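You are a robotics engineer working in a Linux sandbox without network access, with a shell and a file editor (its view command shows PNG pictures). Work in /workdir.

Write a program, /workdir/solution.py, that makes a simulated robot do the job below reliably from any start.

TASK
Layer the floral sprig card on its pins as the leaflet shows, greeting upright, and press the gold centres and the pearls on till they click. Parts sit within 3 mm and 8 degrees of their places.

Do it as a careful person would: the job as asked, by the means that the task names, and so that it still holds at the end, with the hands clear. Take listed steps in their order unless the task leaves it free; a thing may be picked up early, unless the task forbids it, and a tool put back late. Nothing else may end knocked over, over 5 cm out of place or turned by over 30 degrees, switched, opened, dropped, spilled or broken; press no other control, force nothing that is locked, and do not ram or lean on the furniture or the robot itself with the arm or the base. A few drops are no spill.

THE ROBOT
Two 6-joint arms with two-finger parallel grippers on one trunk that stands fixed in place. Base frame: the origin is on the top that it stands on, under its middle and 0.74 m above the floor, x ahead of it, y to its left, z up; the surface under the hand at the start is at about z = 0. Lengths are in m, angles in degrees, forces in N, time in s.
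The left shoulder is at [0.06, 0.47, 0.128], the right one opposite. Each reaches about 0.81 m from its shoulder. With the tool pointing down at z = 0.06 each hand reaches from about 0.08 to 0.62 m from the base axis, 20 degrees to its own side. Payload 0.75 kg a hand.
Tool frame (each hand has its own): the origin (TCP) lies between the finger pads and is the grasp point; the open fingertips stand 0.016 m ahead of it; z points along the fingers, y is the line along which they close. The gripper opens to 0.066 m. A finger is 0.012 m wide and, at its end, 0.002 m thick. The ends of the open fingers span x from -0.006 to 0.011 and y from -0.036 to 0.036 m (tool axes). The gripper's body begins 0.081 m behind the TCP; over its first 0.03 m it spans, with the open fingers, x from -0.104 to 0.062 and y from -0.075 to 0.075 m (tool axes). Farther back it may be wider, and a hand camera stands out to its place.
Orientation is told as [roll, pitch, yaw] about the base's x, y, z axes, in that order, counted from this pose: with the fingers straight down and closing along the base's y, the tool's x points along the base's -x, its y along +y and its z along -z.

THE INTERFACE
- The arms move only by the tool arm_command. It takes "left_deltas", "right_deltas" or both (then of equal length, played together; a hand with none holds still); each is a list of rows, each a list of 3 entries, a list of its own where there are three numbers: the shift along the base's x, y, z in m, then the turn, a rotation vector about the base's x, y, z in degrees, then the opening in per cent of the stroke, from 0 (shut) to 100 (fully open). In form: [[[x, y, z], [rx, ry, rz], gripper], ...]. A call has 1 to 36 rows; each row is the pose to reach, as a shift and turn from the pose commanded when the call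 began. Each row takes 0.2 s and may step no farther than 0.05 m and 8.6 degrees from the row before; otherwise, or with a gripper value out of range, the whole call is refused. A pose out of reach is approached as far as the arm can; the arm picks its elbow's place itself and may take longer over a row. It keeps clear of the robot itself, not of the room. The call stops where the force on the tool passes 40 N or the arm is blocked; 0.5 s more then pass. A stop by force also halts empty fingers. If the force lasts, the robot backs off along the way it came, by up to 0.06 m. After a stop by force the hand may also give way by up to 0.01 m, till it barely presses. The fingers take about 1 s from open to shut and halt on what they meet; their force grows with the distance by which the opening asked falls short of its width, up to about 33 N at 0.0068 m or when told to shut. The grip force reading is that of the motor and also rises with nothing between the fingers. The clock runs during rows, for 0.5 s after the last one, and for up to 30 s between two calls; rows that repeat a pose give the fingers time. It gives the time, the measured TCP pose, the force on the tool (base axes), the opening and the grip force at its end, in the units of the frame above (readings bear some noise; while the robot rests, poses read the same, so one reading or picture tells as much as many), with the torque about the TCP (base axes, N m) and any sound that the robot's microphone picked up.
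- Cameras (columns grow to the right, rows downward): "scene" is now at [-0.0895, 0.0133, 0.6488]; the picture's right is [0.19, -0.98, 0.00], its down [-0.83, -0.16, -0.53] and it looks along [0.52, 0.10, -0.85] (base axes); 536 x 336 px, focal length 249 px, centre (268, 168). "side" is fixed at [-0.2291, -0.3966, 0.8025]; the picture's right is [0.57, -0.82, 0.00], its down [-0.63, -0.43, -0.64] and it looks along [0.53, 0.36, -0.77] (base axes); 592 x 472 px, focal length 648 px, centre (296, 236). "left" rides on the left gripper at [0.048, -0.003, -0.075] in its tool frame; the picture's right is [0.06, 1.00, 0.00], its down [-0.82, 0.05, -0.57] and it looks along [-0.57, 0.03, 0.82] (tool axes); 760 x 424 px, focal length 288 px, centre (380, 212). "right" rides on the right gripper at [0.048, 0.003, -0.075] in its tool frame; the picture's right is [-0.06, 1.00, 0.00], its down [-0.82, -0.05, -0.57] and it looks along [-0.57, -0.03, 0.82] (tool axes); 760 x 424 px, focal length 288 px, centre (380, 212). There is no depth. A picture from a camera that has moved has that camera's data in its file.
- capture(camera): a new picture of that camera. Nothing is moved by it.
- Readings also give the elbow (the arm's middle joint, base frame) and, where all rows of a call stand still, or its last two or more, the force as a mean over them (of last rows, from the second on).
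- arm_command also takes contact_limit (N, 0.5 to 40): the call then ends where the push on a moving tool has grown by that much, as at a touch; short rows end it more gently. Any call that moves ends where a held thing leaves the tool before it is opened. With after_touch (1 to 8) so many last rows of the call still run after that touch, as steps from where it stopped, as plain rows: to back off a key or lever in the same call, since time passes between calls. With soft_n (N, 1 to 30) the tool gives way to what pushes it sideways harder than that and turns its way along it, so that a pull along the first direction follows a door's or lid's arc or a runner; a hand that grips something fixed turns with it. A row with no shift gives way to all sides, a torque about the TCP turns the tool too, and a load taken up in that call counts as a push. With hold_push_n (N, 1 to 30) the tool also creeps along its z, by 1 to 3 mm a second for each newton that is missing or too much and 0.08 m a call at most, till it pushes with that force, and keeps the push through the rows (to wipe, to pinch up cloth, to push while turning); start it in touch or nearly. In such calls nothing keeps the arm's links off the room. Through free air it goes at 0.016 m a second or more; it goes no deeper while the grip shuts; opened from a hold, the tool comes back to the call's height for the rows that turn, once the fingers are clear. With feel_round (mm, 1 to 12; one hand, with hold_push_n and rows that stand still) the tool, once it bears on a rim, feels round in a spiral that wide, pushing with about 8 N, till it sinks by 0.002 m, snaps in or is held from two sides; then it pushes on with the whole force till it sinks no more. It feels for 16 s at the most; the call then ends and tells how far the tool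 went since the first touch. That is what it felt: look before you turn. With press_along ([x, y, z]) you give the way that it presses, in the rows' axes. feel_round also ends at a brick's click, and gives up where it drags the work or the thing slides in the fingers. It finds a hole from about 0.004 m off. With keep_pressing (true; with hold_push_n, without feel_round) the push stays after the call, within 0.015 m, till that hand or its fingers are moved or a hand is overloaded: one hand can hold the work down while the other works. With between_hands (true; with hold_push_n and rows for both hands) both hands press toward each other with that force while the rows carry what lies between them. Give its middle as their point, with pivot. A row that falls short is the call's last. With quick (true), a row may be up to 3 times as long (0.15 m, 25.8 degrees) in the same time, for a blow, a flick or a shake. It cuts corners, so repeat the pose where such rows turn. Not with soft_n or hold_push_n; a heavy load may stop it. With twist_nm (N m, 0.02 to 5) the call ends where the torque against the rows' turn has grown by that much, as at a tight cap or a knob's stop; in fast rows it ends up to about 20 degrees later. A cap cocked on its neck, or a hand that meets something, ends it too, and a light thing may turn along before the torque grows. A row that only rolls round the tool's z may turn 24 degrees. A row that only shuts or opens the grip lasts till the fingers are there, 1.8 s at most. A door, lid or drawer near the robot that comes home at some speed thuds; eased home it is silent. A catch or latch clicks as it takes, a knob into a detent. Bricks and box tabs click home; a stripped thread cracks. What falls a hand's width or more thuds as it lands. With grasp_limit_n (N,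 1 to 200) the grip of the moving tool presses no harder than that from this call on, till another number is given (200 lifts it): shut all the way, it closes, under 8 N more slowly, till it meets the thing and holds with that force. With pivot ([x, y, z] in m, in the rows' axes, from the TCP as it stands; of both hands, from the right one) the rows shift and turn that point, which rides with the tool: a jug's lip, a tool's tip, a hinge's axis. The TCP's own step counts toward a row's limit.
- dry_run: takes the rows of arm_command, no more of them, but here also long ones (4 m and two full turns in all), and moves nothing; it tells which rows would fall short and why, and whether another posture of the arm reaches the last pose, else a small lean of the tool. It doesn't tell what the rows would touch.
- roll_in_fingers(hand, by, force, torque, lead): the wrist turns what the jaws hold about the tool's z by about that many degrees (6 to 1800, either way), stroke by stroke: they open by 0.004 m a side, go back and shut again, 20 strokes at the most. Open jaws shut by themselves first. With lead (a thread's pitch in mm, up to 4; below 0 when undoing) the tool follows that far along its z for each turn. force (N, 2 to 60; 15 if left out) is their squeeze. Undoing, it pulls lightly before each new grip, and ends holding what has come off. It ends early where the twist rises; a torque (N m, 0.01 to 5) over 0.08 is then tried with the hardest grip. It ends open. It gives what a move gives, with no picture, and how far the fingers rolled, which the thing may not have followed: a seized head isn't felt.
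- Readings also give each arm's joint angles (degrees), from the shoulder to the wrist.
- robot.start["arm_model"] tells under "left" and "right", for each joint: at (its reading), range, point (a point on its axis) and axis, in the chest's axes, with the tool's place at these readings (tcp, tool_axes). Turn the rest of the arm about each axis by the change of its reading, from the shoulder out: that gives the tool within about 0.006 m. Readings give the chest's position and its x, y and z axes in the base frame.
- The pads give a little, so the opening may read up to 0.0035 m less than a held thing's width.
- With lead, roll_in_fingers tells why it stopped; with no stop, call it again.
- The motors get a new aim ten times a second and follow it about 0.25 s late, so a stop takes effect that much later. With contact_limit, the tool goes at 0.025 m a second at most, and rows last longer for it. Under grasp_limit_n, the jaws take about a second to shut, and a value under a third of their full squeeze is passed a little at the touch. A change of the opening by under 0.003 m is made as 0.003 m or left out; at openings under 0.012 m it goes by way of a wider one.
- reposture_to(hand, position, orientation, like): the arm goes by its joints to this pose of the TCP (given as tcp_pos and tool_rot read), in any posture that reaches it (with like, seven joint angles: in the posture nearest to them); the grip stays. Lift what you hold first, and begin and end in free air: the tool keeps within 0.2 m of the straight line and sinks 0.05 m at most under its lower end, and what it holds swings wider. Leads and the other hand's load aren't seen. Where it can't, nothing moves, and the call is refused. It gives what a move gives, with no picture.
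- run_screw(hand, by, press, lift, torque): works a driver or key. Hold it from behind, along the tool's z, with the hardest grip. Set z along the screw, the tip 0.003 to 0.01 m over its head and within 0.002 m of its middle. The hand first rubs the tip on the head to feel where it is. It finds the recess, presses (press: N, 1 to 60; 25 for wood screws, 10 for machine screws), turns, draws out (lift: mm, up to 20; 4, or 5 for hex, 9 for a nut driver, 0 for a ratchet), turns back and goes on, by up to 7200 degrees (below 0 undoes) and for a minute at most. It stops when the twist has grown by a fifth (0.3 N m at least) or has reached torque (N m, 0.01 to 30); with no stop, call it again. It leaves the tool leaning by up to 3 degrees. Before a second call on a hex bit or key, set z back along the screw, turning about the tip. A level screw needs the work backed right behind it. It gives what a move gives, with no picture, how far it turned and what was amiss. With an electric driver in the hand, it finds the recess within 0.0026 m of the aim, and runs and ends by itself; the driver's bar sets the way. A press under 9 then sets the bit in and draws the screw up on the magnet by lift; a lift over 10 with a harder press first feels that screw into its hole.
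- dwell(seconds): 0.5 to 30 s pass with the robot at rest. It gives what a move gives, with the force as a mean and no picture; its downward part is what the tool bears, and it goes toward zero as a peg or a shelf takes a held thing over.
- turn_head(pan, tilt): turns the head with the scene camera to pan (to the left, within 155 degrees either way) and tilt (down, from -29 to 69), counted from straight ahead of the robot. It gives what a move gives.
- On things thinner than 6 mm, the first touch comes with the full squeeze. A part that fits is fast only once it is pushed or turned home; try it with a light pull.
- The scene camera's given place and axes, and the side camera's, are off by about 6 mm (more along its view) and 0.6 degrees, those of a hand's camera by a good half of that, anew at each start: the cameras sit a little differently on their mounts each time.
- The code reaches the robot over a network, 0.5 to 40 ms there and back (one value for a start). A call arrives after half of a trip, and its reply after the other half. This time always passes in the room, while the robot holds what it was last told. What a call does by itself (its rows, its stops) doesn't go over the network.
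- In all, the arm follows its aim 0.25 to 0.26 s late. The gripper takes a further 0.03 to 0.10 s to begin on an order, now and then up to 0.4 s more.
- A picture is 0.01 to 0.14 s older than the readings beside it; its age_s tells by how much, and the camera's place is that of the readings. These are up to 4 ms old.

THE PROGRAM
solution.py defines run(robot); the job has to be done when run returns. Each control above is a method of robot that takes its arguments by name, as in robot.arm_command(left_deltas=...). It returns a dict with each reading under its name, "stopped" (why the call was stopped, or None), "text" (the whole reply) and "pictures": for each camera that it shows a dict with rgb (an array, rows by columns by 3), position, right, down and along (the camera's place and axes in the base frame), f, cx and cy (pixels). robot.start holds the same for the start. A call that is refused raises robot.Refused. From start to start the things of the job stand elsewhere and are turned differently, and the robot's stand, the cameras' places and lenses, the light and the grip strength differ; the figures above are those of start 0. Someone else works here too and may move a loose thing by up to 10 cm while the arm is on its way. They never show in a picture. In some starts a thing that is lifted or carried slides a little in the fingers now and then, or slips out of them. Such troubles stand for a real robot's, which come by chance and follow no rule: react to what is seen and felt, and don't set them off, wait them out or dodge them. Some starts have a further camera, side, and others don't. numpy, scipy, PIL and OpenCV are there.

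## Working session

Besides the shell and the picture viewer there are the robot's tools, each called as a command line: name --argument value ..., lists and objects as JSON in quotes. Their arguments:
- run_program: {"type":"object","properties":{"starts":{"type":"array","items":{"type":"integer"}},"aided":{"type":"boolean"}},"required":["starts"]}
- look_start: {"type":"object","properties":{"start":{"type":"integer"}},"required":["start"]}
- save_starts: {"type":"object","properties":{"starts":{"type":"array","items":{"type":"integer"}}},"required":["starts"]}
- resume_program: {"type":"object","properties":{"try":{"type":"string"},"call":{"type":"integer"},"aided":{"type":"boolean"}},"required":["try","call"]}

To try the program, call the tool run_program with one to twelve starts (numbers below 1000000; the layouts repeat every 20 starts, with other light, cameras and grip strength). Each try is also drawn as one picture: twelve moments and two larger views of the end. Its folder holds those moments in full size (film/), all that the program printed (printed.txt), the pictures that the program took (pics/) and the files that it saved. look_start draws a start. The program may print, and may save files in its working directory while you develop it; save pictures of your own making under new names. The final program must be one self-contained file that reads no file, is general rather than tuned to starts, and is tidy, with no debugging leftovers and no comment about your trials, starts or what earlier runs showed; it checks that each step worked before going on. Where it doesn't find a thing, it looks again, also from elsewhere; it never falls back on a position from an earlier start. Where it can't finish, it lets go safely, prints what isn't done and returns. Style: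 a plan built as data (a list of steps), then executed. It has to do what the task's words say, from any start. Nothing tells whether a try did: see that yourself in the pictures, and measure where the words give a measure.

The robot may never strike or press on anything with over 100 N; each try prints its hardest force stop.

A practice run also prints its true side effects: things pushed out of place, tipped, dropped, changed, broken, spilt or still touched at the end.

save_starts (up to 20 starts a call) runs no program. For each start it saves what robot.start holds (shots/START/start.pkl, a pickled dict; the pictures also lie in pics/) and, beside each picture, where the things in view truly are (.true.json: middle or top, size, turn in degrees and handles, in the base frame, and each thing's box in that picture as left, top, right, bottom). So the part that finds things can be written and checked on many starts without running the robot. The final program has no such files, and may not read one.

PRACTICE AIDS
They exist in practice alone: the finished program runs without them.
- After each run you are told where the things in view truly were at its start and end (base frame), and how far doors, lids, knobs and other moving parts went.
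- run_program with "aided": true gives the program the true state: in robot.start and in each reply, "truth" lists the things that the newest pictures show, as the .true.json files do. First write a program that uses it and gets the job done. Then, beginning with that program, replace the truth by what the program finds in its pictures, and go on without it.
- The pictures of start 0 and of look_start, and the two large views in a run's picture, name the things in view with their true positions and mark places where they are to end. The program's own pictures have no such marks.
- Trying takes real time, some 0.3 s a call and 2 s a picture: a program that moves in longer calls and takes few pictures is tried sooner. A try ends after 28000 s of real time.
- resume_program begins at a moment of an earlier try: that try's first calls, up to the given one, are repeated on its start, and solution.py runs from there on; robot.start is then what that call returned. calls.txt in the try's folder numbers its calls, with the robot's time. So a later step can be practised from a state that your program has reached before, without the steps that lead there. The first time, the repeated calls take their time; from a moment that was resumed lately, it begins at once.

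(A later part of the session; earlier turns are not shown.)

run_program --starts '[311,312,314,315,316,317,318,319,320,321,322,323]' --aided false

```text
start 311: the program ran to its end; ended at 873 s after 683 calls; force stops 0; side effects: none; picture: runs/063_start311/film.png
truly, at the start (base frame, m): inked panel middle [0.198, 0.22, 0.024], turned -90.0 degrees; sprig stem middle [0.325, 0.223, 0.023], turned -90.0 degrees; leaf pair middle [0.343, -0.305, 0.022], turned -90.0 degrees; large pink blossom middle [0.255, -0.227, 0.026], turned -90.0 degrees; small pink blossom middle [0.167, -0.156, 0.025], turned -90.0 degrees; leaf pair middle [0.255, -0.305, 0.022], turned -90.0 degrees; large orange blossom middle [0.167, -0.227, 0.026], turned -90.0 degrees; small orange blossom middle [0.343, -0.156, 0.025], turned -90.0 degrees; leaf pair middle [0.167, -0.305, 0.022], turned -90.0 degrees; large yellow blossom middle [0.343, -0.227, 0.026], turned -90.0 degrees; small yellow blossom middle [0.255, -0.156, 0.025], turned -90.0 degrees; greeting banner middle [0.366, -0.01, 0.025], turned -90.0 degrees; gold flower centre middle [0.375, -0.115, 0.016], turned -25.0 degrees; gold flower centre middle [0.382, 0.123, 0.016], turned 42.0 degrees; gold flower centre middle [0.31, -0.01, 0.016], turned -90.0 degrees; white pearl middle [0.371, 0.055, 0.015], turned 69.0 degrees
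truly, at the end (base frame, m): inked panel middle [0.207, -0.01, 0.015], turned -90.0 degrees; sprig stem middle [0.208, -0.009, 0.018], turned -90.0 degrees; leaf pair middle [0.212, 0.032, 0.02], turned -162.0 degrees; large pink blossom middle [0.213, 0.031, 0.026], turned -91.0 degrees; small pink blossom middle [0.213, 0.032, 0.029], turned -55.0 degrees; leaf pair middle [0.228, -0.013, 0.02], turned 172.0 degrees; large orange blossom middle [0.229, -0.013, 0.026], turned -72.0 degrees; small orange blossom middle [0.229, -0.013, 0.029], turned -37.0 degrees; leaf pair middle [0.215, -0.056, 0.02], turned -26.0 degrees; large yellow blossom middle [0.216, -0.058, 0.026], turned -55.0 degrees; small yellow blossom middle [0.214, -0.057, 0.029], turned -163.0 degrees; greeting banner middle [0.165, -0.011, 0.019], turned -90.0 degrees; gold flower centre middle [0.228, -0.012, 0.036], turned -7.0 degrees; gold flower centre middle [0.212, 0.033, 0.036], turned 40.0 degrees; gold flower centre middle [0.215, -0.056, 0.036], turned -124.0 degrees; white pearl middle [0.165, 0.031, 0.027], turned -29.0 degrees
panel: done
stem: done
leaves (pink pin): done
leaves (orange pin): done
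leaves (yellow pin): done
large pink (pink pin): done
large orange (orange pin): done
large yellow (yellow pin): done
small pink (pink pin): done
small orange (orange pin): done
small yellow (yellow pin): done
centre (pink pin): it is not where it was
centre (pink pin): done
centre (orange pin): done
centre (yellow pin): done
banner: done
pearl (left pin): done
pearl (right pin): done

start 312: the program ran to its end; ended at 858 s after 677 calls; force stops 0; side effects: none; picture: runs/063_start312/film.png
truly, at the start (base frame, m): inked panel middle [0.198, 0.22, 0.024], turned -90.0 degrees; sprig stem middle [0.325, 0.223, 0.023], turned -90.0 degrees; leaf pair middle [0.343, -0.305, 0.022], turned -90.0 degrees; large pink blossom middle [0.255, -0.227, 0.026], turned -90.0 degrees; small pink blossom middle [0.167, -0.156, 0.025], turned -90.0 degrees; leaf pair middle [0.255, -0.305, 0.022], turned -90.0 degrees; large orange blossom middle [0.167, -0.227, 0.026], turned -90.0 degrees; small orange blossom middle [0.343, -0.156, 0.025], turned -90.0 degrees; leaf pair middle [0.167, -0.305, 0.022], turned -90.0 degrees; large yellow blossom middle [0.343, -0.227, 0.026], turned -90.0 degrees; small yellow blossom middle [0.255, -0.156, 0.025], turned -90.0 degrees; greeting banner middle [0.366, -0.01, 0.025], turned -90.0 degrees; gold flower centre middle [0.374, 0.195, 0.016], turned -47.0 degrees; gold flower centre middle [0.379, 0.091, 0.016], turned 177.0 degrees; gold flower centre middle [0.31, -0.01, 0.016], turned -90.0 degrees; white pearl middle [0.386, -0.22, 0.015], turned 177.0 degrees
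truly, at the end (base frame, m): inked panel middle [0.207, -0.01, 0.015], turned -90.0 degrees; sprig stem middle [0.208, -0.009, 0.018], turned -90.0 degrees; leaf pair middle [0.212, 0.032, 0.02], turned -162.0 degrees; large pink blossom middle [0.212, 0.031, 0.026], turned -90.0 degrees; small pink blossom middle [0.213, 0.031, 0.029], turned -52.0 degrees; leaf pair middle [0.228, -0.013, 0.02], turned 172.0 degrees; large orange blossom middle [0.229, -0.013, 0.026], turned -72.0 degrees; small orange blossom middle [0.228, -0.013, 0.029], turned -108.0 degrees; leaf pair middle [0.215, -0.056, 0.02], turned -26.0 degrees; large yellow blossom middle [0.216, -0.057, 0.026], turned -54.0 degrees; small yellow blossom middle [0.215, -0.057, 0.029], turned -91.0 degrees; greeting banner middle [0.165, -0.011, 0.019], turned -90.0 degrees; gold flower centre middle [0.228, -0.012, 0.036], turned -102.0 degrees; gold flower centre middle [0.212, 0.033, 0.036], turned -101.0 degrees; gold flower centre middle [0.215, -0.056, 0.036], turned -127.0 degrees; white pearl middle [0.165, -0.051, 0.027], turned -162.0 degrees
panel: done
stem: done
leaves (pink pin): done
leaves (orange pin): done
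leaves (yellow pin): done
large pink (pink pin): done
large orange (orange pin): done
large yellow (yellow pin): done
small pink (pink pin): done
small orange (orange pin): done
small yellow (yellow pin): done
centre (pink pin): done
centre (orange pin): done
centre (yellow pin): done
banner: done
pearl (left pin): done
pearl (right pin): done

start 314: the program ran to its end; ended at 917 s after 731 calls; force stops 0; side effects: none; picture: runs/063_start314/film.png
truly, at the start (base frame, m): inked panel middle [0.198, 0.22, 0.024], turned -90.0 degrees; sprig stem middle [0.325, 0.223, 0.023], turned -90.0 degrees; leaf pair middle [0.343, -0.305, 0.022], turned -90.0 degrees; large pink blossom middle [0.255, -0.227, 0.026], turned -90.0 degrees; small pink blossom middle [0.167, -0.156, 0.025], turned -90.0 degrees; leaf pair middle [0.255, -0.305, 0.022], turned -90.0 degrees; large orange blossom middle [0.167, -0.227, 0.026], turned -90.0 degrees; small orange blossom middle [0.343, -0.156, 0.025], turned -90.0 degrees; leaf pair middle [0.167, -0.305, 0.022], turned -90.0 degrees; large yellow blossom middle [0.343, -0.227, 0.026], turned -90.0 degrees; small yellow blossom middle [0.255, -0.156, 0.025], turned -90.0 degrees; greeting banner middle [0.366, -0.01, 0.025], turned -90.0 degrees; gold flower centre middle [0.373, 0.109, 0.016], turned 24.0 degrees; gold flower centre middle [0.31, 0.04, 0.016], turned -90.0 degrees; gold flower centre middle [0.386, -0.205, 0.016], turned -161.0 degrees; white pearl middle [0.379, -0.102, 0.015], turned 106.0 degrees
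truly, at the end (base frame, m): inked panel middle [0.207, -0.01, 0.015], turned -91.0 degrees; sprig stem middle [0.208, -0.01, 0.018], turned -90.0 degrees; leaf pair middle [0.212, 0.032, 0.02], turned -163.0 degrees; large pink blossom middle [0.213, 0.031, 0.026], turned -88.0 degrees; small pink blossom middle [0.212, 0.031, 0.029], turned -124.0 degrees; leaf pair middle [0.228, -0.013, 0.02], turned 173.0 degrees; large orange blossom middle [0.229, -0.013, 0.026], turned -70.0 degrees; small orange blossom middle [0.229, -0.013, 0.029], turned -36.0 degrees; leaf pair middle [0.215, -0.057, 0.02], turned -26.0 degrees; large yellow blossom middle [0.216, -0.057, 0.026], turned -54.0 degrees; small yellow blossom middle [0.216, -0.057, 0.029], turned -89.0 degrees; greeting banner middle [0.165, -0.011, 0.019], turned -90.0 degrees; gold flower centre middle [0.229, -0.012, 0.036], turned 50.0 degrees; gold flower centre middle [0.216, -0.056, 0.036], turned -128.0 degrees; gold flower centre middle [0.213, 0.033, 0.036], turned 83.0 degrees; white pearl middle [0.166, 0.031, 0.027], turned 90.0 degrees
panel: done
stem: done
leaves (pink pin): done
leaves (orange pin): done
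leaves (yellow pin): done
large pink (pink pin): done
large orange (orange pin): done
large yellow (yellow pin): done
small pink (pink pin): done
small orange (orange pin): done
small yellow (yellow pin): done
centre (pink pin): done
centre (orange pin): done
centre (yellow pin): done
banner: done
pearl (left pin): done
pearl (right pin): done

start 315: the program ran to its end; ended at 885 s after 689 calls; force stops 0; side effects: none; picture: runs/063_start315/film.png
truly, at the start (base frame, m): inked panel middle [0.248, 0.27, 0.024], turned -90.0 degrees; sprig stem middle [0.375, 0.273, 0.023], turned -90.0 degrees; leaf pair middle [0.393, -0.255, 0.022], turned -90.0 degrees; large pink blossom middle [0.305, -0.177, 0.026], turned -90.0 degrees; small pink blossom middle [0.217, -0.106, 0.025], turned -90.0 degrees; leaf pair middle [0.305, -0.255, 0.022], turned -90.0 degrees; large orange blossom middle [0.217, -0.177, 0.026], turned -90.0 degrees; small orange blossom middle [0.393, -0.106, 0.025], turned -90.0 degrees; leaf pair middle [0.217, -0.255, 0.022], turned -90.0 degrees; large yellow blossom middle [0.393, -0.177, 0.026], turned -90.0 degrees; small yellow blossom middle [0.305, -0.106, 0.025], turned -90.0 degrees; greeting banner middle [0.416, 0.04, 0.025], turned -90.0 degrees; gold flower centre middle [0.434, 0.134, 0.016], turned -90.0 degrees; gold flower centre middle [0.36, 0.09, 0.016], turned -90.0 degrees; gold flower centre middle [0.36, 0.04, 0.016], turned -90.0 degrees; white pearl middle [0.437, -0.01, 0.015], turned -139.0 degrees
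truly, at the end (base frame, m): inked panel middle [0.258, 0.041, 0.015], turned -90.0 degrees; sprig stem middle [0.258, 0.041, 0.018], turned -90.0 degrees; leaf pair middle [0.262, 0.083, 0.02], turned 18.0 degrees; large pink blossom middle [0.262, 0.082, 0.026], turned -89.0 degrees; small pink blossom middle [0.262, 0.082, 0.029], turned -125.0 degrees; leaf pair middle [0.278, 0.039, 0.02], turned -8.0 degrees; large orange blossom middle [0.278, 0.037, 0.026], turned -72.0 degrees; small orange blossom middle [0.278, 0.037, 0.029], turned -108.0 degrees; leaf pair middle [0.265, -0.006, 0.02], turned 155.0 degrees; large yellow blossom middle [0.266, -0.006, 0.026], turned -55.0 degrees; small yellow blossom middle [0.266, -0.006, 0.029], turned -93.0 degrees; greeting banner middle [0.215, 0.041, 0.019], turned -90.0 degrees; gold flower centre middle [0.262, 0.083, 0.036], turned -123.0 degrees; gold flower centre middle [0.278, 0.038, 0.036], turned -47.0 degrees; gold flower centre middle [0.265, -0.006, 0.036], turned -127.0 degrees; white pearl middle [0.215, 0.081, 0.027], turned -163.0 degrees
panel: done
stem: done
leaves (pink pin): done
leaves (orange pin): done
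leaves (yellow pin): done
large pink (pink pin): done
large orange (orange pin): done
large yellow (yellow pin): done
small pink (pink pin): done
small orange (orange pin): done
small yellow (yellow pin): done
centre (pink pin): done
centre (orange pin): done
centre (yellow pin): done
banner: done
pearl (left pin): it is not where it was
pearl (left pin): done
pearl (right pin): done

start 316: the program ran to its end; ended at 923 s after 727 calls; force stops 0; side effects: none; picture: runs/063_start316/film.png
truly, at the start (base frame, m): inked panel middle [0.198, 0.22, 0.024], turned -90.0 degrees; sprig stem middle [0.325, 0.223, 0.023], turned -90.0 degrees; leaf pair middle [0.343, -0.305, 0.022], turned -90.0 degrees; large pink blossom middle [0.255, -0.227, 0.026], turned -90.0 degrees; small pink blossom middle [0.167, -0.156, 0.025], turned -90.0 degrees; leaf pair middle [0.255, -0.305, 0.022], turned -90.0 degrees; large orange blossom middle [0.167, -0.227, 0.026], turned -90.0 degrees; small orange blossom middle [0.343, -0.156, 0.025], turned -90.0 degrees; leaf pair middle [0.167, -0.305, 0.022], turned -90.0 degrees; large yellow blossom middle [0.343, -0.227, 0.026], turned -90.0 degrees; small yellow blossom middle [0.255, -0.156, 0.025], turned -90.0 degrees; greeting banner middle [0.366, -0.01, 0.025], turned -90.0 degrees; gold flower centre middle [0.31, 0.09, 0.016], turned -90.0 degrees; gold flower centre middle [0.366, -0.097, 0.016], turned -68.0 degrees; gold flower centre middle [0.33, -0.065, 0.016], turned 107.0 degrees; white pearl middle [0.362, 0.055, 0.015], turned 96.0 degrees
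truly, at the end (base frame, m): inked panel middle [0.207, -0.01, 0.015], turned -90.0 degrees; sprig stem middle [0.208, -0.009, 0.018], turned -90.0 degrees; leaf pair middle [0.212, 0.032, 0.02], turned -162.0 degrees; large pink blossom middle [0.213, 0.031, 0.026], turned -88.0 degrees; small pink blossom middle [0.212, 0.032, 0.029], turned -126.0 degrees; leaf pair middle [0.228, -0.013, 0.02], turned 173.0 degrees; large orange blossom middle [0.229, -0.013, 0.026], turned -72.0 degrees; small orange blossom middle [0.228, -0.013, 0.029], turned -107.0 degrees; leaf pair middle [0.216, -0.057, 0.02], turned -28.0 degrees; large yellow blossom middle [0.217, -0.057, 0.026], turned -46.0 degrees; small yellow blossom middle [0.216, -0.056, 0.029], turned 54.0 degrees; greeting banner middle [0.165, -0.011, 0.019], turned -90.0 degrees; gold flower centre middle [0.215, -0.056, 0.036], turned -127.0 degrees; gold flower centre middle [0.212, 0.033, 0.036], turned -45.0 degrees; gold flower centre middle [0.228, -0.012, 0.036], turned 145.0 degrees; white pearl middle [0.165, 0.031, 0.027], turned 1.0 degrees
panel: done
stem: done
leaves (pink pin): done
leaves (orange pin): done
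leaves (yellow pin): done
large pink (pink pin): done
large orange (orange pin): done
large yellow (yellow pin): done
small pink (pink pin): done
small orange (orange pin): done
small yellow (yellow pin): the right arm was stopped: stopped in row 2 (right hand): the held thing left the tool; the commanded pose is now the measured one
small yellow (yellow pin): done
centre (pink pin): done
centre (orange pin): done
centre (yellow pin): done
banner: done
pearl (left pin): done
pearl (right pin): done

start 317: the program ran to its end; ended at 977 s after 740 calls; force stops 0; side effects: none; picture: runs/063_start317/film.png
truly, at the start (base frame, m): inked panel middle [0.198, 0.22, 0.024], turned -90.0 degrees; sprig stem middle [0.325, 0.223, 0.023], turned -90.0 degrees; leaf pair middle [0.343, -0.305, 0.022], turned -90.0 degrees; large pink blossom middle [0.255, -0.227, 0.026], turned -90.0 degrees; small pink blossom middle [0.167, -0.156, 0.025], turned -90.0 degrees; leaf pair middle [0.255, -0.305, 0.022], turned -90.0 degrees; large orange blossom middle [0.167, -0.227, 0.026], turned -90.0 degrees; small orange blossom middle [0.343, -0.156, 0.025], turned -90.0 degrees; leaf pair middle [0.167, -0.305, 0.022], turned -90.0 degrees; large yellow blossom middle [0.343, -0.227, 0.026], turned -90.0 degrees; small yellow blossom middle [0.255, -0.156, 0.025], turned -90.0 degrees; greeting banner middle [0.366, -0.01, 0.025], turned -90.0 degrees; gold flower centre middle [0.31, 0.09, 0.016], turned -90.0 degrees; gold flower centre middle [0.38, -0.086, 0.016], turned -4.0 degrees; gold flower centre middle [0.384, 0.116, 0.016], turned 64.0 degrees; white pearl middle [0.364, 0.061, 0.015], turned -107.0 degrees
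truly, at the end (base frame, m): inked panel middle [0.207, -0.009, 0.015], turned -90.0 degrees; sprig stem middle [0.208, -0.009, 0.018], turned -90.0 degrees; leaf pair middle [0.212, 0.033, 0.02], turned -161.0 degrees; large pink blossom middle [0.212, 0.031, 0.026], turned -90.0 degrees; small pink blossom middle [0.211, 0.032, 0.029], turned -126.0 degrees; leaf pair middle [0.228, -0.012, 0.02], turned 172.0 degrees; large orange blossom middle [0.229, -0.013, 0.026], turned -73.0 degrees; small orange blossom middle [0.228, -0.013, 0.029], turned -108.0 degrees; leaf pair middle [0.215, -0.056, 0.02], turned 155.0 degrees; large yellow blossom middle [0.216, -0.057, 0.026], turned -56.0 degrees; small yellow blossom middle [0.215, -0.057, 0.029], turned -90.0 degrees; greeting banner middle [0.165, -0.01, 0.019], turned -90.0 degrees; gold flower centre middle [0.215, -0.056, 0.036], turned -127.0 degrees; gold flower centre middle [0.228, -0.012, 0.036], turned -37.0 degrees; gold flower centre middle [0.212, 0.033, 0.036], turned 29.0 degrees; white pearl middle [0.165, -0.051, 0.027], turned -42.0 degrees
panel: done
stem: done
leaves (pink pin): done
leaves (orange pin): done
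leaves (yellow pin): done
large pink (pink pin): done
large orange (orange pin): done
large yellow (yellow pin): done
small pink (pink pin): done
small orange (orange pin): done
small yellow (yellow pin): done
centre (pink pin): done
centre (orange pin): done
centre (yellow pin): done
banner: done
pearl (left pin): something is in the way
pearl (left pin): done
pearl (right pin): it is not where it was
pearl (right pin): done

start 318: the program ran to its end; ended at 892 s after 688 calls; force stops 0; side effects: none; picture: runs/063_start318/film.png
truly, at the start (base frame, m): inked panel middle [0.198, 0.22, 0.024], turned -90.0 degrees; sprig stem middle [0.325, 0.223, 0.023], turned -90.0 degrees; leaf pair middle [0.343, -0.305, 0.022], turned -90.0 degrees; large pink blossom middle [0.255, -0.227, 0.026], turned -90.0 degrees; small pink blossom middle [0.167, -0.156, 0.025], turned -90.0 degrees; leaf pair middle [0.255, -0.305, 0.022], turned -90.0 degrees; large orange blossom middle [0.167, -0.227, 0.026], turned -90.0 degrees; small orange blossom middle [0.343, -0.156, 0.025], turned -90.0 degrees; leaf pair middle [0.167, -0.305, 0.022], turned -90.0 degrees; large yellow blossom middle [0.343, -0.227, 0.026], turned -90.0 degrees; small yellow blossom middle [0.255, -0.156, 0.025], turned -90.0 degrees; greeting banner middle [0.366, -0.01, 0.025], turned -90.0 degrees; gold flower centre middle [0.378, 0.2, 0.016], turned -23.0 degrees; gold flower centre middle [0.355, -0.116, 0.016], turned -9.0 degrees; gold flower centre middle [0.387, -0.091, 0.016], turned -51.0 degrees; white pearl middle [0.374, 0.096, 0.015], turned -157.0 degrees
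truly, at the end (base frame, m): inked panel middle [0.206, -0.011, 0.015], turned -90.0 degrees; sprig stem middle [0.207, -0.01, 0.018], turned -90.0 degrees; leaf pair middle [0.212, 0.032, 0.02], turned -162.0 degrees; large pink blossom middle [0.212, 0.031, 0.026], turned -91.0 degrees; small pink blossom middle [0.211, 0.031, 0.029], turned -125.0 degrees; leaf pair middle [0.228, -0.013, 0.02], turned 171.0 degrees; large orange blossom middle [0.229, -0.014, 0.026], turned -71.0 degrees; small orange blossom middle [0.228, -0.013, 0.029], turned -109.0 degrees; leaf pair middle [0.215, -0.057, 0.02], turned 155.0 degrees; large yellow blossom middle [0.216, -0.058, 0.026], turned -55.0 degrees; small yellow blossom middle [0.215, -0.056, 0.029], turned 53.0 degrees; greeting banner middle [0.165, -0.01, 0.019], turned -90.0 degrees; gold flower centre middle [0.228, -0.013, 0.036], turned 0.0 degrees; gold flower centre middle [0.215, -0.057, 0.036], turned 14.0 degrees; gold flower centre middle [0.212, 0.032, 0.036], turned -105.0 degrees; white pearl middle [0.165, 0.03, 0.027], turned 43.0 degrees
panel: done
stem: done
leaves (pink pin): done
leaves (orange pin): done
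leaves (yellow pin): done
large pink (pink pin): done
large orange (orange pin): done
large yellow (yellow pin): done
small pink (pink pin): done
small orange (orange pin): done
small yellow (yellow pin): done
centre (pink pin): done
centre (orange pin): done
centre (yellow pin): done
banner: done
pearl (left pin): it is not where it was
pearl (left pin): done
pearl (right pin): done

start 319: the program ran to its end; ended at 888 s after 691 calls; force stops 0; side effects: none; picture: runs/063_start319/film.png
truly, at the start (base frame, m): inked panel middle [0.198, 0.22, 0.024], turned -90.0 degrees; sprig stem middle [0.325, 0.223, 0.023], turned -90.0 degrees; leaf pair middle [0.343, -0.305, 0.022], turned -90.0 degrees; large pink blossom middle [0.255, -0.227, 0.026], turned -90.0 degrees; small pink blossom middle [0.167, -0.156, 0.025], turned -90.0 degrees; leaf pair middle [0.255, -0.305, 0.022], turned -90.0 degrees; large orange blossom middle [0.167, -0.227, 0.026], turned -90.0 degrees; small orange blossom middle [0.343, -0.156, 0.025], turned -90.0 degrees; leaf pair middle [0.167, -0.305, 0.022], turned -90.0 degrees; large yellow blossom middle [0.343, -0.227, 0.026], turned -90.0 degrees; small yellow blossom middle [0.255, -0.156, 0.025], turned -90.0 degrees; greeting banner middle [0.366, -0.01, 0.025], turned -90.0 degrees; gold flower centre middle [0.375, 0.177, 0.016], turned 104.0 degrees; gold flower centre middle [0.382, 0.068, 0.016], turned 81.0 degrees; gold flower centre middle [0.334, -0.092, 0.016], turned 108.0 degrees; white pearl middle [0.384, -0.163, 0.015], turned 177.0 degrees
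truly, at the end (base frame, m): inked panel middle [0.207, -0.01, 0.015], turned -90.0 degrees; sprig stem middle [0.208, -0.009, 0.018], turned -90.0 degrees; leaf pair middle [0.212, 0.033, 0.02], turned -161.0 degrees; large pink blossom middle [0.212, 0.031, 0.026], turned -88.0 degrees; small pink blossom middle [0.213, 0.032, 0.029], turned -54.0 degrees; leaf pair middle [0.229, -0.012, 0.02], turned 173.0 degrees; large orange blossom middle [0.229, -0.013, 0.026], turned -72.0 degrees; small orange blossom middle [0.228, -0.013, 0.029], turned -107.0 degrees; leaf pair middle [0.215, -0.057, 0.02], turned -25.0 degrees; large yellow blossom middle [0.216, -0.057, 0.026], turned -56.0 degrees; small yellow blossom middle [0.216, -0.057, 0.029], turned -89.0 degrees; greeting banner middle [0.165, -0.011, 0.019], turned -90.0 degrees; gold flower centre middle [0.229, -0.012, 0.036], turned 50.0 degrees; gold flower centre middle [0.213, 0.033, 0.036], turned 45.0 degrees; gold flower centre middle [0.216, -0.056, 0.036], turned 154.0 degrees; white pearl middle [0.166, 0.031, 0.027], turned 41.0 degrees
panel: done
stem: done
leaves (pink pin): done
leaves (orange pin): done
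leaves (yellow pin): done
large pink (pink pin): done
large orange (orange pin): done
large yellow (yellow pin): done
small pink (pink pin): done
small orange (orange pin): done
small yellow (yellow pin): done
centre (pink pin): done
centre (orange pin): done
centre (yellow pin): it is not where it was
centre (yellow pin): done
banner: done
pearl (left pin): done
pearl (right pin): done

start 320: the program ran to its end; ended at 832 s after 667 calls; force stops 0; side effects: none; picture: runs/063_start320/film.png
truly, at the start (base frame, m): inked panel middle [0.198, 0.22, 0.024], turned -90.0 degrees; sprig stem middle [0.325, 0.223, 0.023], turned -90.0 degrees; leaf pair middle [0.343, -0.305, 0.022], turned -90.0 degrees; large pink blossom middle [0.255, -0.227, 0.026], turned -90.0 degrees; small pink blossom middle [0.167, -0.156, 0.025], turned -90.0 degrees; leaf pair middle [0.255, -0.305, 0.022], turned -90.0 degrees; large orange blossom middle [0.167, -0.227, 0.026], turned -90.0 degrees; small orange blossom middle [0.343, -0.156, 0.025], turned -90.0 degrees; leaf pair middle [0.167, -0.305, 0.022], turned -90.0 degrees; large yellow blossom middle [0.343, -0.227, 0.026], turned -90.0 degrees; small yellow blossom middle [0.255, -0.156, 0.025], turned -90.0 degrees; greeting banner middle [0.366, -0.01, 0.025], turned -90.0 degrees; gold flower centre middle [0.355, -0.097, 0.016], turned 70.0 degrees; gold flower centre middle [0.387, -0.114, 0.016], turned -179.0 degrees; gold flower centre middle [0.31, -0.01, 0.016], turned -90.0 degrees; white pearl middle [0.38, 0.124, 0.015], turned 123.0 degrees
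truly, at the end (base frame, m): inked panel middle [0.207, -0.011, 0.015], turned -90.0 degrees; sprig stem middle [0.208, -0.009, 0.018], turned -90.0 degrees; leaf pair middle [0.212, 0.032, 0.02], turned -162.0 degrees; large pink blossom middle [0.211, 0.032, 0.026], turned -160.0 degrees; small pink blossom middle [0.213, 0.031, 0.029], turned -54.0 degrees; leaf pair middle [0.228, -0.013, 0.02], turned 172.0 degrees; large orange blossom middle [0.229, -0.014, 0.026], turned -71.0 degrees; small orange blossom middle [0.228, -0.014, 0.029], turned -108.0 degrees; leaf pair middle [0.215, -0.057, 0.02], turned -25.0 degrees; large yellow blossom middle [0.216, -0.057, 0.026], turned -56.0 degrees; small yellow blossom middle [0.215, -0.057, 0.029], turned -91.0 degrees; greeting banner middle [0.165, -0.011, 0.019], turned -90.0 degrees; gold flower centre middle [0.228, -0.013, 0.036], turned 71.0 degrees; gold flower centre middle [0.212, 0.032, 0.036], turned 124.0 degrees; gold flower centre middle [0.215, -0.057, 0.036], turned -107.0 degrees; white pearl middle [0.165, 0.03, 0.027], turned 127.0 degrees
panel: done
stem: done
leaves (pink pin): done
leaves (orange pin): done
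leaves (yellow pin): done
large pink (pink pin): done
large orange (orange pin): done
large yellow (yellow pin): done
small pink (pink pin): done
small orange (orange pin): done
small yellow (yellow pin): done
centre (pink pin): done
centre (orange pin): done
centre (yellow pin): done
banner: done
pearl (left pin): done
pearl (right pin): done

start 321: the program ran to its end; ended at 865 s after 677 calls; force stops 0; side effects: none; picture: runs/063_start321/film.png
truly, at the start (base frame, m): inked panel middle [0.198, 0.22, 0.024], turned -90.0 degrees; sprig stem middle [0.325, 0.223, 0.023], turned -90.0 degrees; leaf pair middle [0.343, -0.305, 0.022], turned -90.0 degrees; large pink blossom middle [0.255, -0.227, 0.026], turned -90.0 degrees; small pink blossom middle [0.167, -0.156, 0.025], turned -90.0 degrees; leaf pair middle [0.255, -0.305, 0.022], turned -90.0 degrees; large orange blossom middle [0.167, -0.227, 0.026], turned -90.0 degrees; small orange blossom middle [0.343, -0.156, 0.025], turned -90.0 degrees; leaf pair middle [0.167, -0.305, 0.022], turned -90.0 degrees; large yellow blossom middle [0.343, -0.227, 0.026], turned -90.0 degrees; small yellow blossom middle [0.255, -0.156, 0.025], turned -90.0 degrees; greeting banner middle [0.366, -0.01, 0.025], turned -90.0 degrees; gold flower centre middle [0.385, 0.162, 0.016], turned 162.0 degrees; gold flower centre middle [0.31, 0.04, 0.016], turned -90.0 degrees; gold flower centre middle [0.31, -0.01, 0.016], turned -90.0 degrees; white pearl middle [0.31, -0.06, 0.015], turned -90.0 degrees
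truly, at the end (base frame, m): inked panel middle [0.207, -0.01, 0.015], turned -90.0 degrees; sprig stem middle [0.208, -0.009, 0.018], turned -90.0 degrees; leaf pair middle [0.212, 0.032, 0.02], turned -162.0 degrees; large pink blossom middle [0.212, 0.032, 0.026], turned -90.0 degrees; small pink blossom middle [0.212, 0.032, 0.029], turned -123.0 degrees; leaf pair middle [0.228, -0.012, 0.02], turned 172.0 degrees; large orange blossom middle [0.229, -0.013, 0.026], turned -73.0 degrees; small orange blossom middle [0.227, -0.012, 0.029], turned -179.0 degrees; leaf pair middle [0.215, -0.057, 0.02], turned -24.0 degrees; large yellow blossom middle [0.216, -0.057, 0.026], turned -55.0 degrees; small yellow blossom middle [0.215, -0.057, 0.029], turned -90.0 degrees; greeting banner middle [0.165, -0.011, 0.019], turned -90.0 degrees; gold flower centre middle [0.212, 0.033, 0.036], turned -118.0 degrees; gold flower centre middle [0.216, -0.056, 0.036], turned -127.0 degrees; gold flower centre middle [0.229, -0.012, 0.036], turned -147.0 degrees; white pearl middle [0.166, -0.051, 0.027], turned -53.0 degrees
panel: done
stem: done
leaves (pink pin): done
leaves (orange pin): done
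leaves (yellow pin): done
large pink (pink pin): done
large orange (orange pin): done
large yellow (yellow pin): done
small pink (pink pin): done
small orange (orange pin): done
small yellow (yellow pin): done
centre (pink pin): done
centre (orange pin): done
centre (yellow pin): done
banner: done
pearl (left pin): done
pearl (right pin): it is not where it was
pearl (right pin): done

start 322: the program ran to its end; ended at 942 s after 741 calls; force stops 0; side effects: none; picture: runs/063_start322/film.png
truly, at the start (base frame, m): inked panel middle [0.248, 0.27, 0.024], turned -90.0 degrees; sprig stem middle [0.375, 0.273, 0.023], turned -90.0 degrees; leaf pair middle [0.393, -0.255, 0.022], turned -90.0 degrees; large pink blossom middle [0.305, -0.177, 0.026], turned -90.0 degrees; small pink blossom middle [0.217, -0.106, 0.025], turned -90.0 degrees; leaf pair middle [0.305, -0.255, 0.022], turned -90.0 degrees; large orange blossom middle [0.217, -0.177, 0.026], turned -90.0 degrees; small orange blossom middle [0.393, -0.106, 0.025], turned -90.0 degrees; leaf pair middle [0.217, -0.255, 0.022], turned -90.0 degrees; large yellow blossom middle [0.393, -0.177, 0.026], turned -90.0 degrees; small yellow blossom middle [0.305, -0.106, 0.025], turned -90.0 degrees; greeting banner middle [0.416, 0.04, 0.025], turned -90.0 degrees; gold flower centre middle [0.428, 0.217, 0.016], turned 35.0 degrees; gold flower centre middle [0.428, 0.182, 0.016], turned -104.0 degrees; gold flower centre middle [0.36, 0.04, 0.016], turned -90.0 degrees; white pearl middle [0.435, -0.185, 0.015], turned 33.0 degrees
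truly, at the end (base frame, m): inked panel middle [0.257, 0.04, 0.015], turned -90.0 degrees; sprig stem middle [0.258, 0.041, 0.018], turned -90.0 degrees; leaf pair middle [0.262, 0.083, 0.02], turned 18.0 degrees; large pink blossom middle [0.263, 0.082, 0.026], turned -86.0 degrees; small pink blossom middle [0.263, 0.083, 0.029], turned -53.0 degrees; leaf pair middle [0.278, 0.038, 0.02], turned -8.0 degrees; large orange blossom middle [0.279, 0.037, 0.026], turned -69.0 degrees; small orange blossom middle [0.278, 0.038, 0.029], turned -107.0 degrees; leaf pair middle [0.265, -0.005, 0.02], turned 155.0 degrees; large yellow blossom middle [0.266, -0.006, 0.026], turned -55.0 degrees; small yellow blossom middle [0.266, -0.006, 0.029], turned -89.0 degrees; greeting banner middle [0.215, 0.041, 0.019], turned -90.0 degrees; gold flower centre middle [0.278, 0.038, 0.036], turned -2.0 degrees; gold flower centre middle [0.262, 0.083, 0.036], turned -122.0 degrees; gold flower centre middle [0.265, -0.006, 0.036], turned -127.0 degrees; white pearl middle [0.215, -0.001, 0.027], turned 56.0 degrees
panel: done
stem: done
leaves (pink pin): done
leaves (orange pin): done
leaves (yellow pin): done
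large pink (pink pin): done
large orange (orange pin): done
large yellow (yellow pin): done
small pink (pink pin): done
small orange (orange pin): done
small yellow (yellow pin): done
centre (pink pin): done
centre (orange pin): done
centre (yellow pin): done
banner: done
pearl (left pin): done
pearl (right pin): done

start 323: the program ran to its end; ended at 778 s after 615 calls; force stops 0; side effects: none; picture: runs/063_start323/film.png
truly, at the start (base frame, m): inked panel middle [0.198, 0.22, 0.024], turned -90.0 degrees; sprig stem middle [0.325, 0.223, 0.023], turned -90.0 degrees; leaf pair middle [0.343, -0.305, 0.022], turned -90.0 degrees; large pink blossom middle [0.255, -0.227, 0.026], turned -90.0 degrees; small pink blossom middle [0.167, -0.156, 0.025], turned -90.0 degrees; leaf pair middle [0.255, -0.305, 0.022], turned -90.0 degrees; large orange blossom middle [0.167, -0.227, 0.026], turned -90.0 degrees; small orange blossom middle [0.343, -0.156, 0.025], turned -90.0 degrees; leaf pair middle [0.167, -0.305, 0.022], turned -90.0 degrees; large yellow blossom middle [0.343, -0.227, 0.026], turned -90.0 degrees; small yellow blossom middle [0.255, -0.156, 0.025], turned -90.0 degrees; greeting banner middle [0.366, -0.01, 0.025], turned -90.0 degrees; gold flower centre middle [0.31, 0.09, 0.016], turned -90.0 degrees; gold flower centre middle [0.367, 0.114, 0.016], turned 158.0 degrees; gold flower centre middle [0.364, -0.09, 0.016], turned 161.0 degrees; white pearl middle [0.384, -0.061, 0.015], turned 115.0 degrees
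truly, at the end (base frame, m): inked panel middle [0.207, -0.009, 0.015], turned -90.0 degrees; sprig stem middle [0.208, -0.009, 0.018], turned -90.0 degrees; leaf pair middle [0.212, 0.032, 0.02], turned -162.0 degrees; large pink blossom middle [0.212, 0.031, 0.026], turned -90.0 degrees; small pink blossom middle [0.213, 0.032, 0.029], turned -51.0 degrees; leaf pair middle [0.228, -0.013, 0.02], turned 172.0 degrees; large orange blossom middle [0.229, -0.013, 0.026], turned -71.0 degrees; small orange blossom middle [0.228, -0.013, 0.029], turned -107.0 degrees; leaf pair middle [0.215, -0.057, 0.02], turned 154.0 degrees; large yellow blossom middle [0.216, -0.057, 0.026], turned -55.0 degrees; small yellow blossom middle [0.216, -0.057, 0.029], turned -90.0 degrees; greeting banner middle [0.165, -0.011, 0.019], turned -90.0 degrees; gold flower centre middle [0.216, -0.056, 0.036], turned -128.0 degrees; gold flower centre middle [0.213, 0.033, 0.036], turned 142.0 degrees; gold flower centre middle [0.229, -0.012, 0.036], turned 172.0 degrees; white pearl middle [0.166, 0.031, 0.027], turned 14.0 degrees
panel: done
stem: done
leaves (pink pin): done
leaves (orange pin): done
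leaves (yellow pin): done
large pink (pink pin): done
large orange (orange pin): done
large yellow (yellow pin): done
small pink (pink pin): done
small orange (orange pin): done
small yellow (yellow pin): done
centre (pink pin): done
centre (orange pin): done
centre (yellow pin): done
banner: done
pearl (left pin): done
pearl (right pin): done
```

```bash
cd /workdir; cp solution.py /tmp/solution_063.py; cp -r src /tmp/src_v13; ls runs/063_start316 runs/063_start316/film | head -50; ls runs/063_start316/pics | wc -l; grep -n "left the tool\|thud\|click" runs/063_start316/calls.txt | cut -c1-260
```

```text
runs/063_start316:
calls.txt
film
film.png
pics
printed.txt
solution.py

runs/063_start316/film:
00_0s.png
01_34s.png
02_76s.png
03_120s.png
04_168s.png
05_244s.png
06_301s.png
07_414s.png
08_569s.png
09_705s.png
10_826s.png
11_923s.png
354
```

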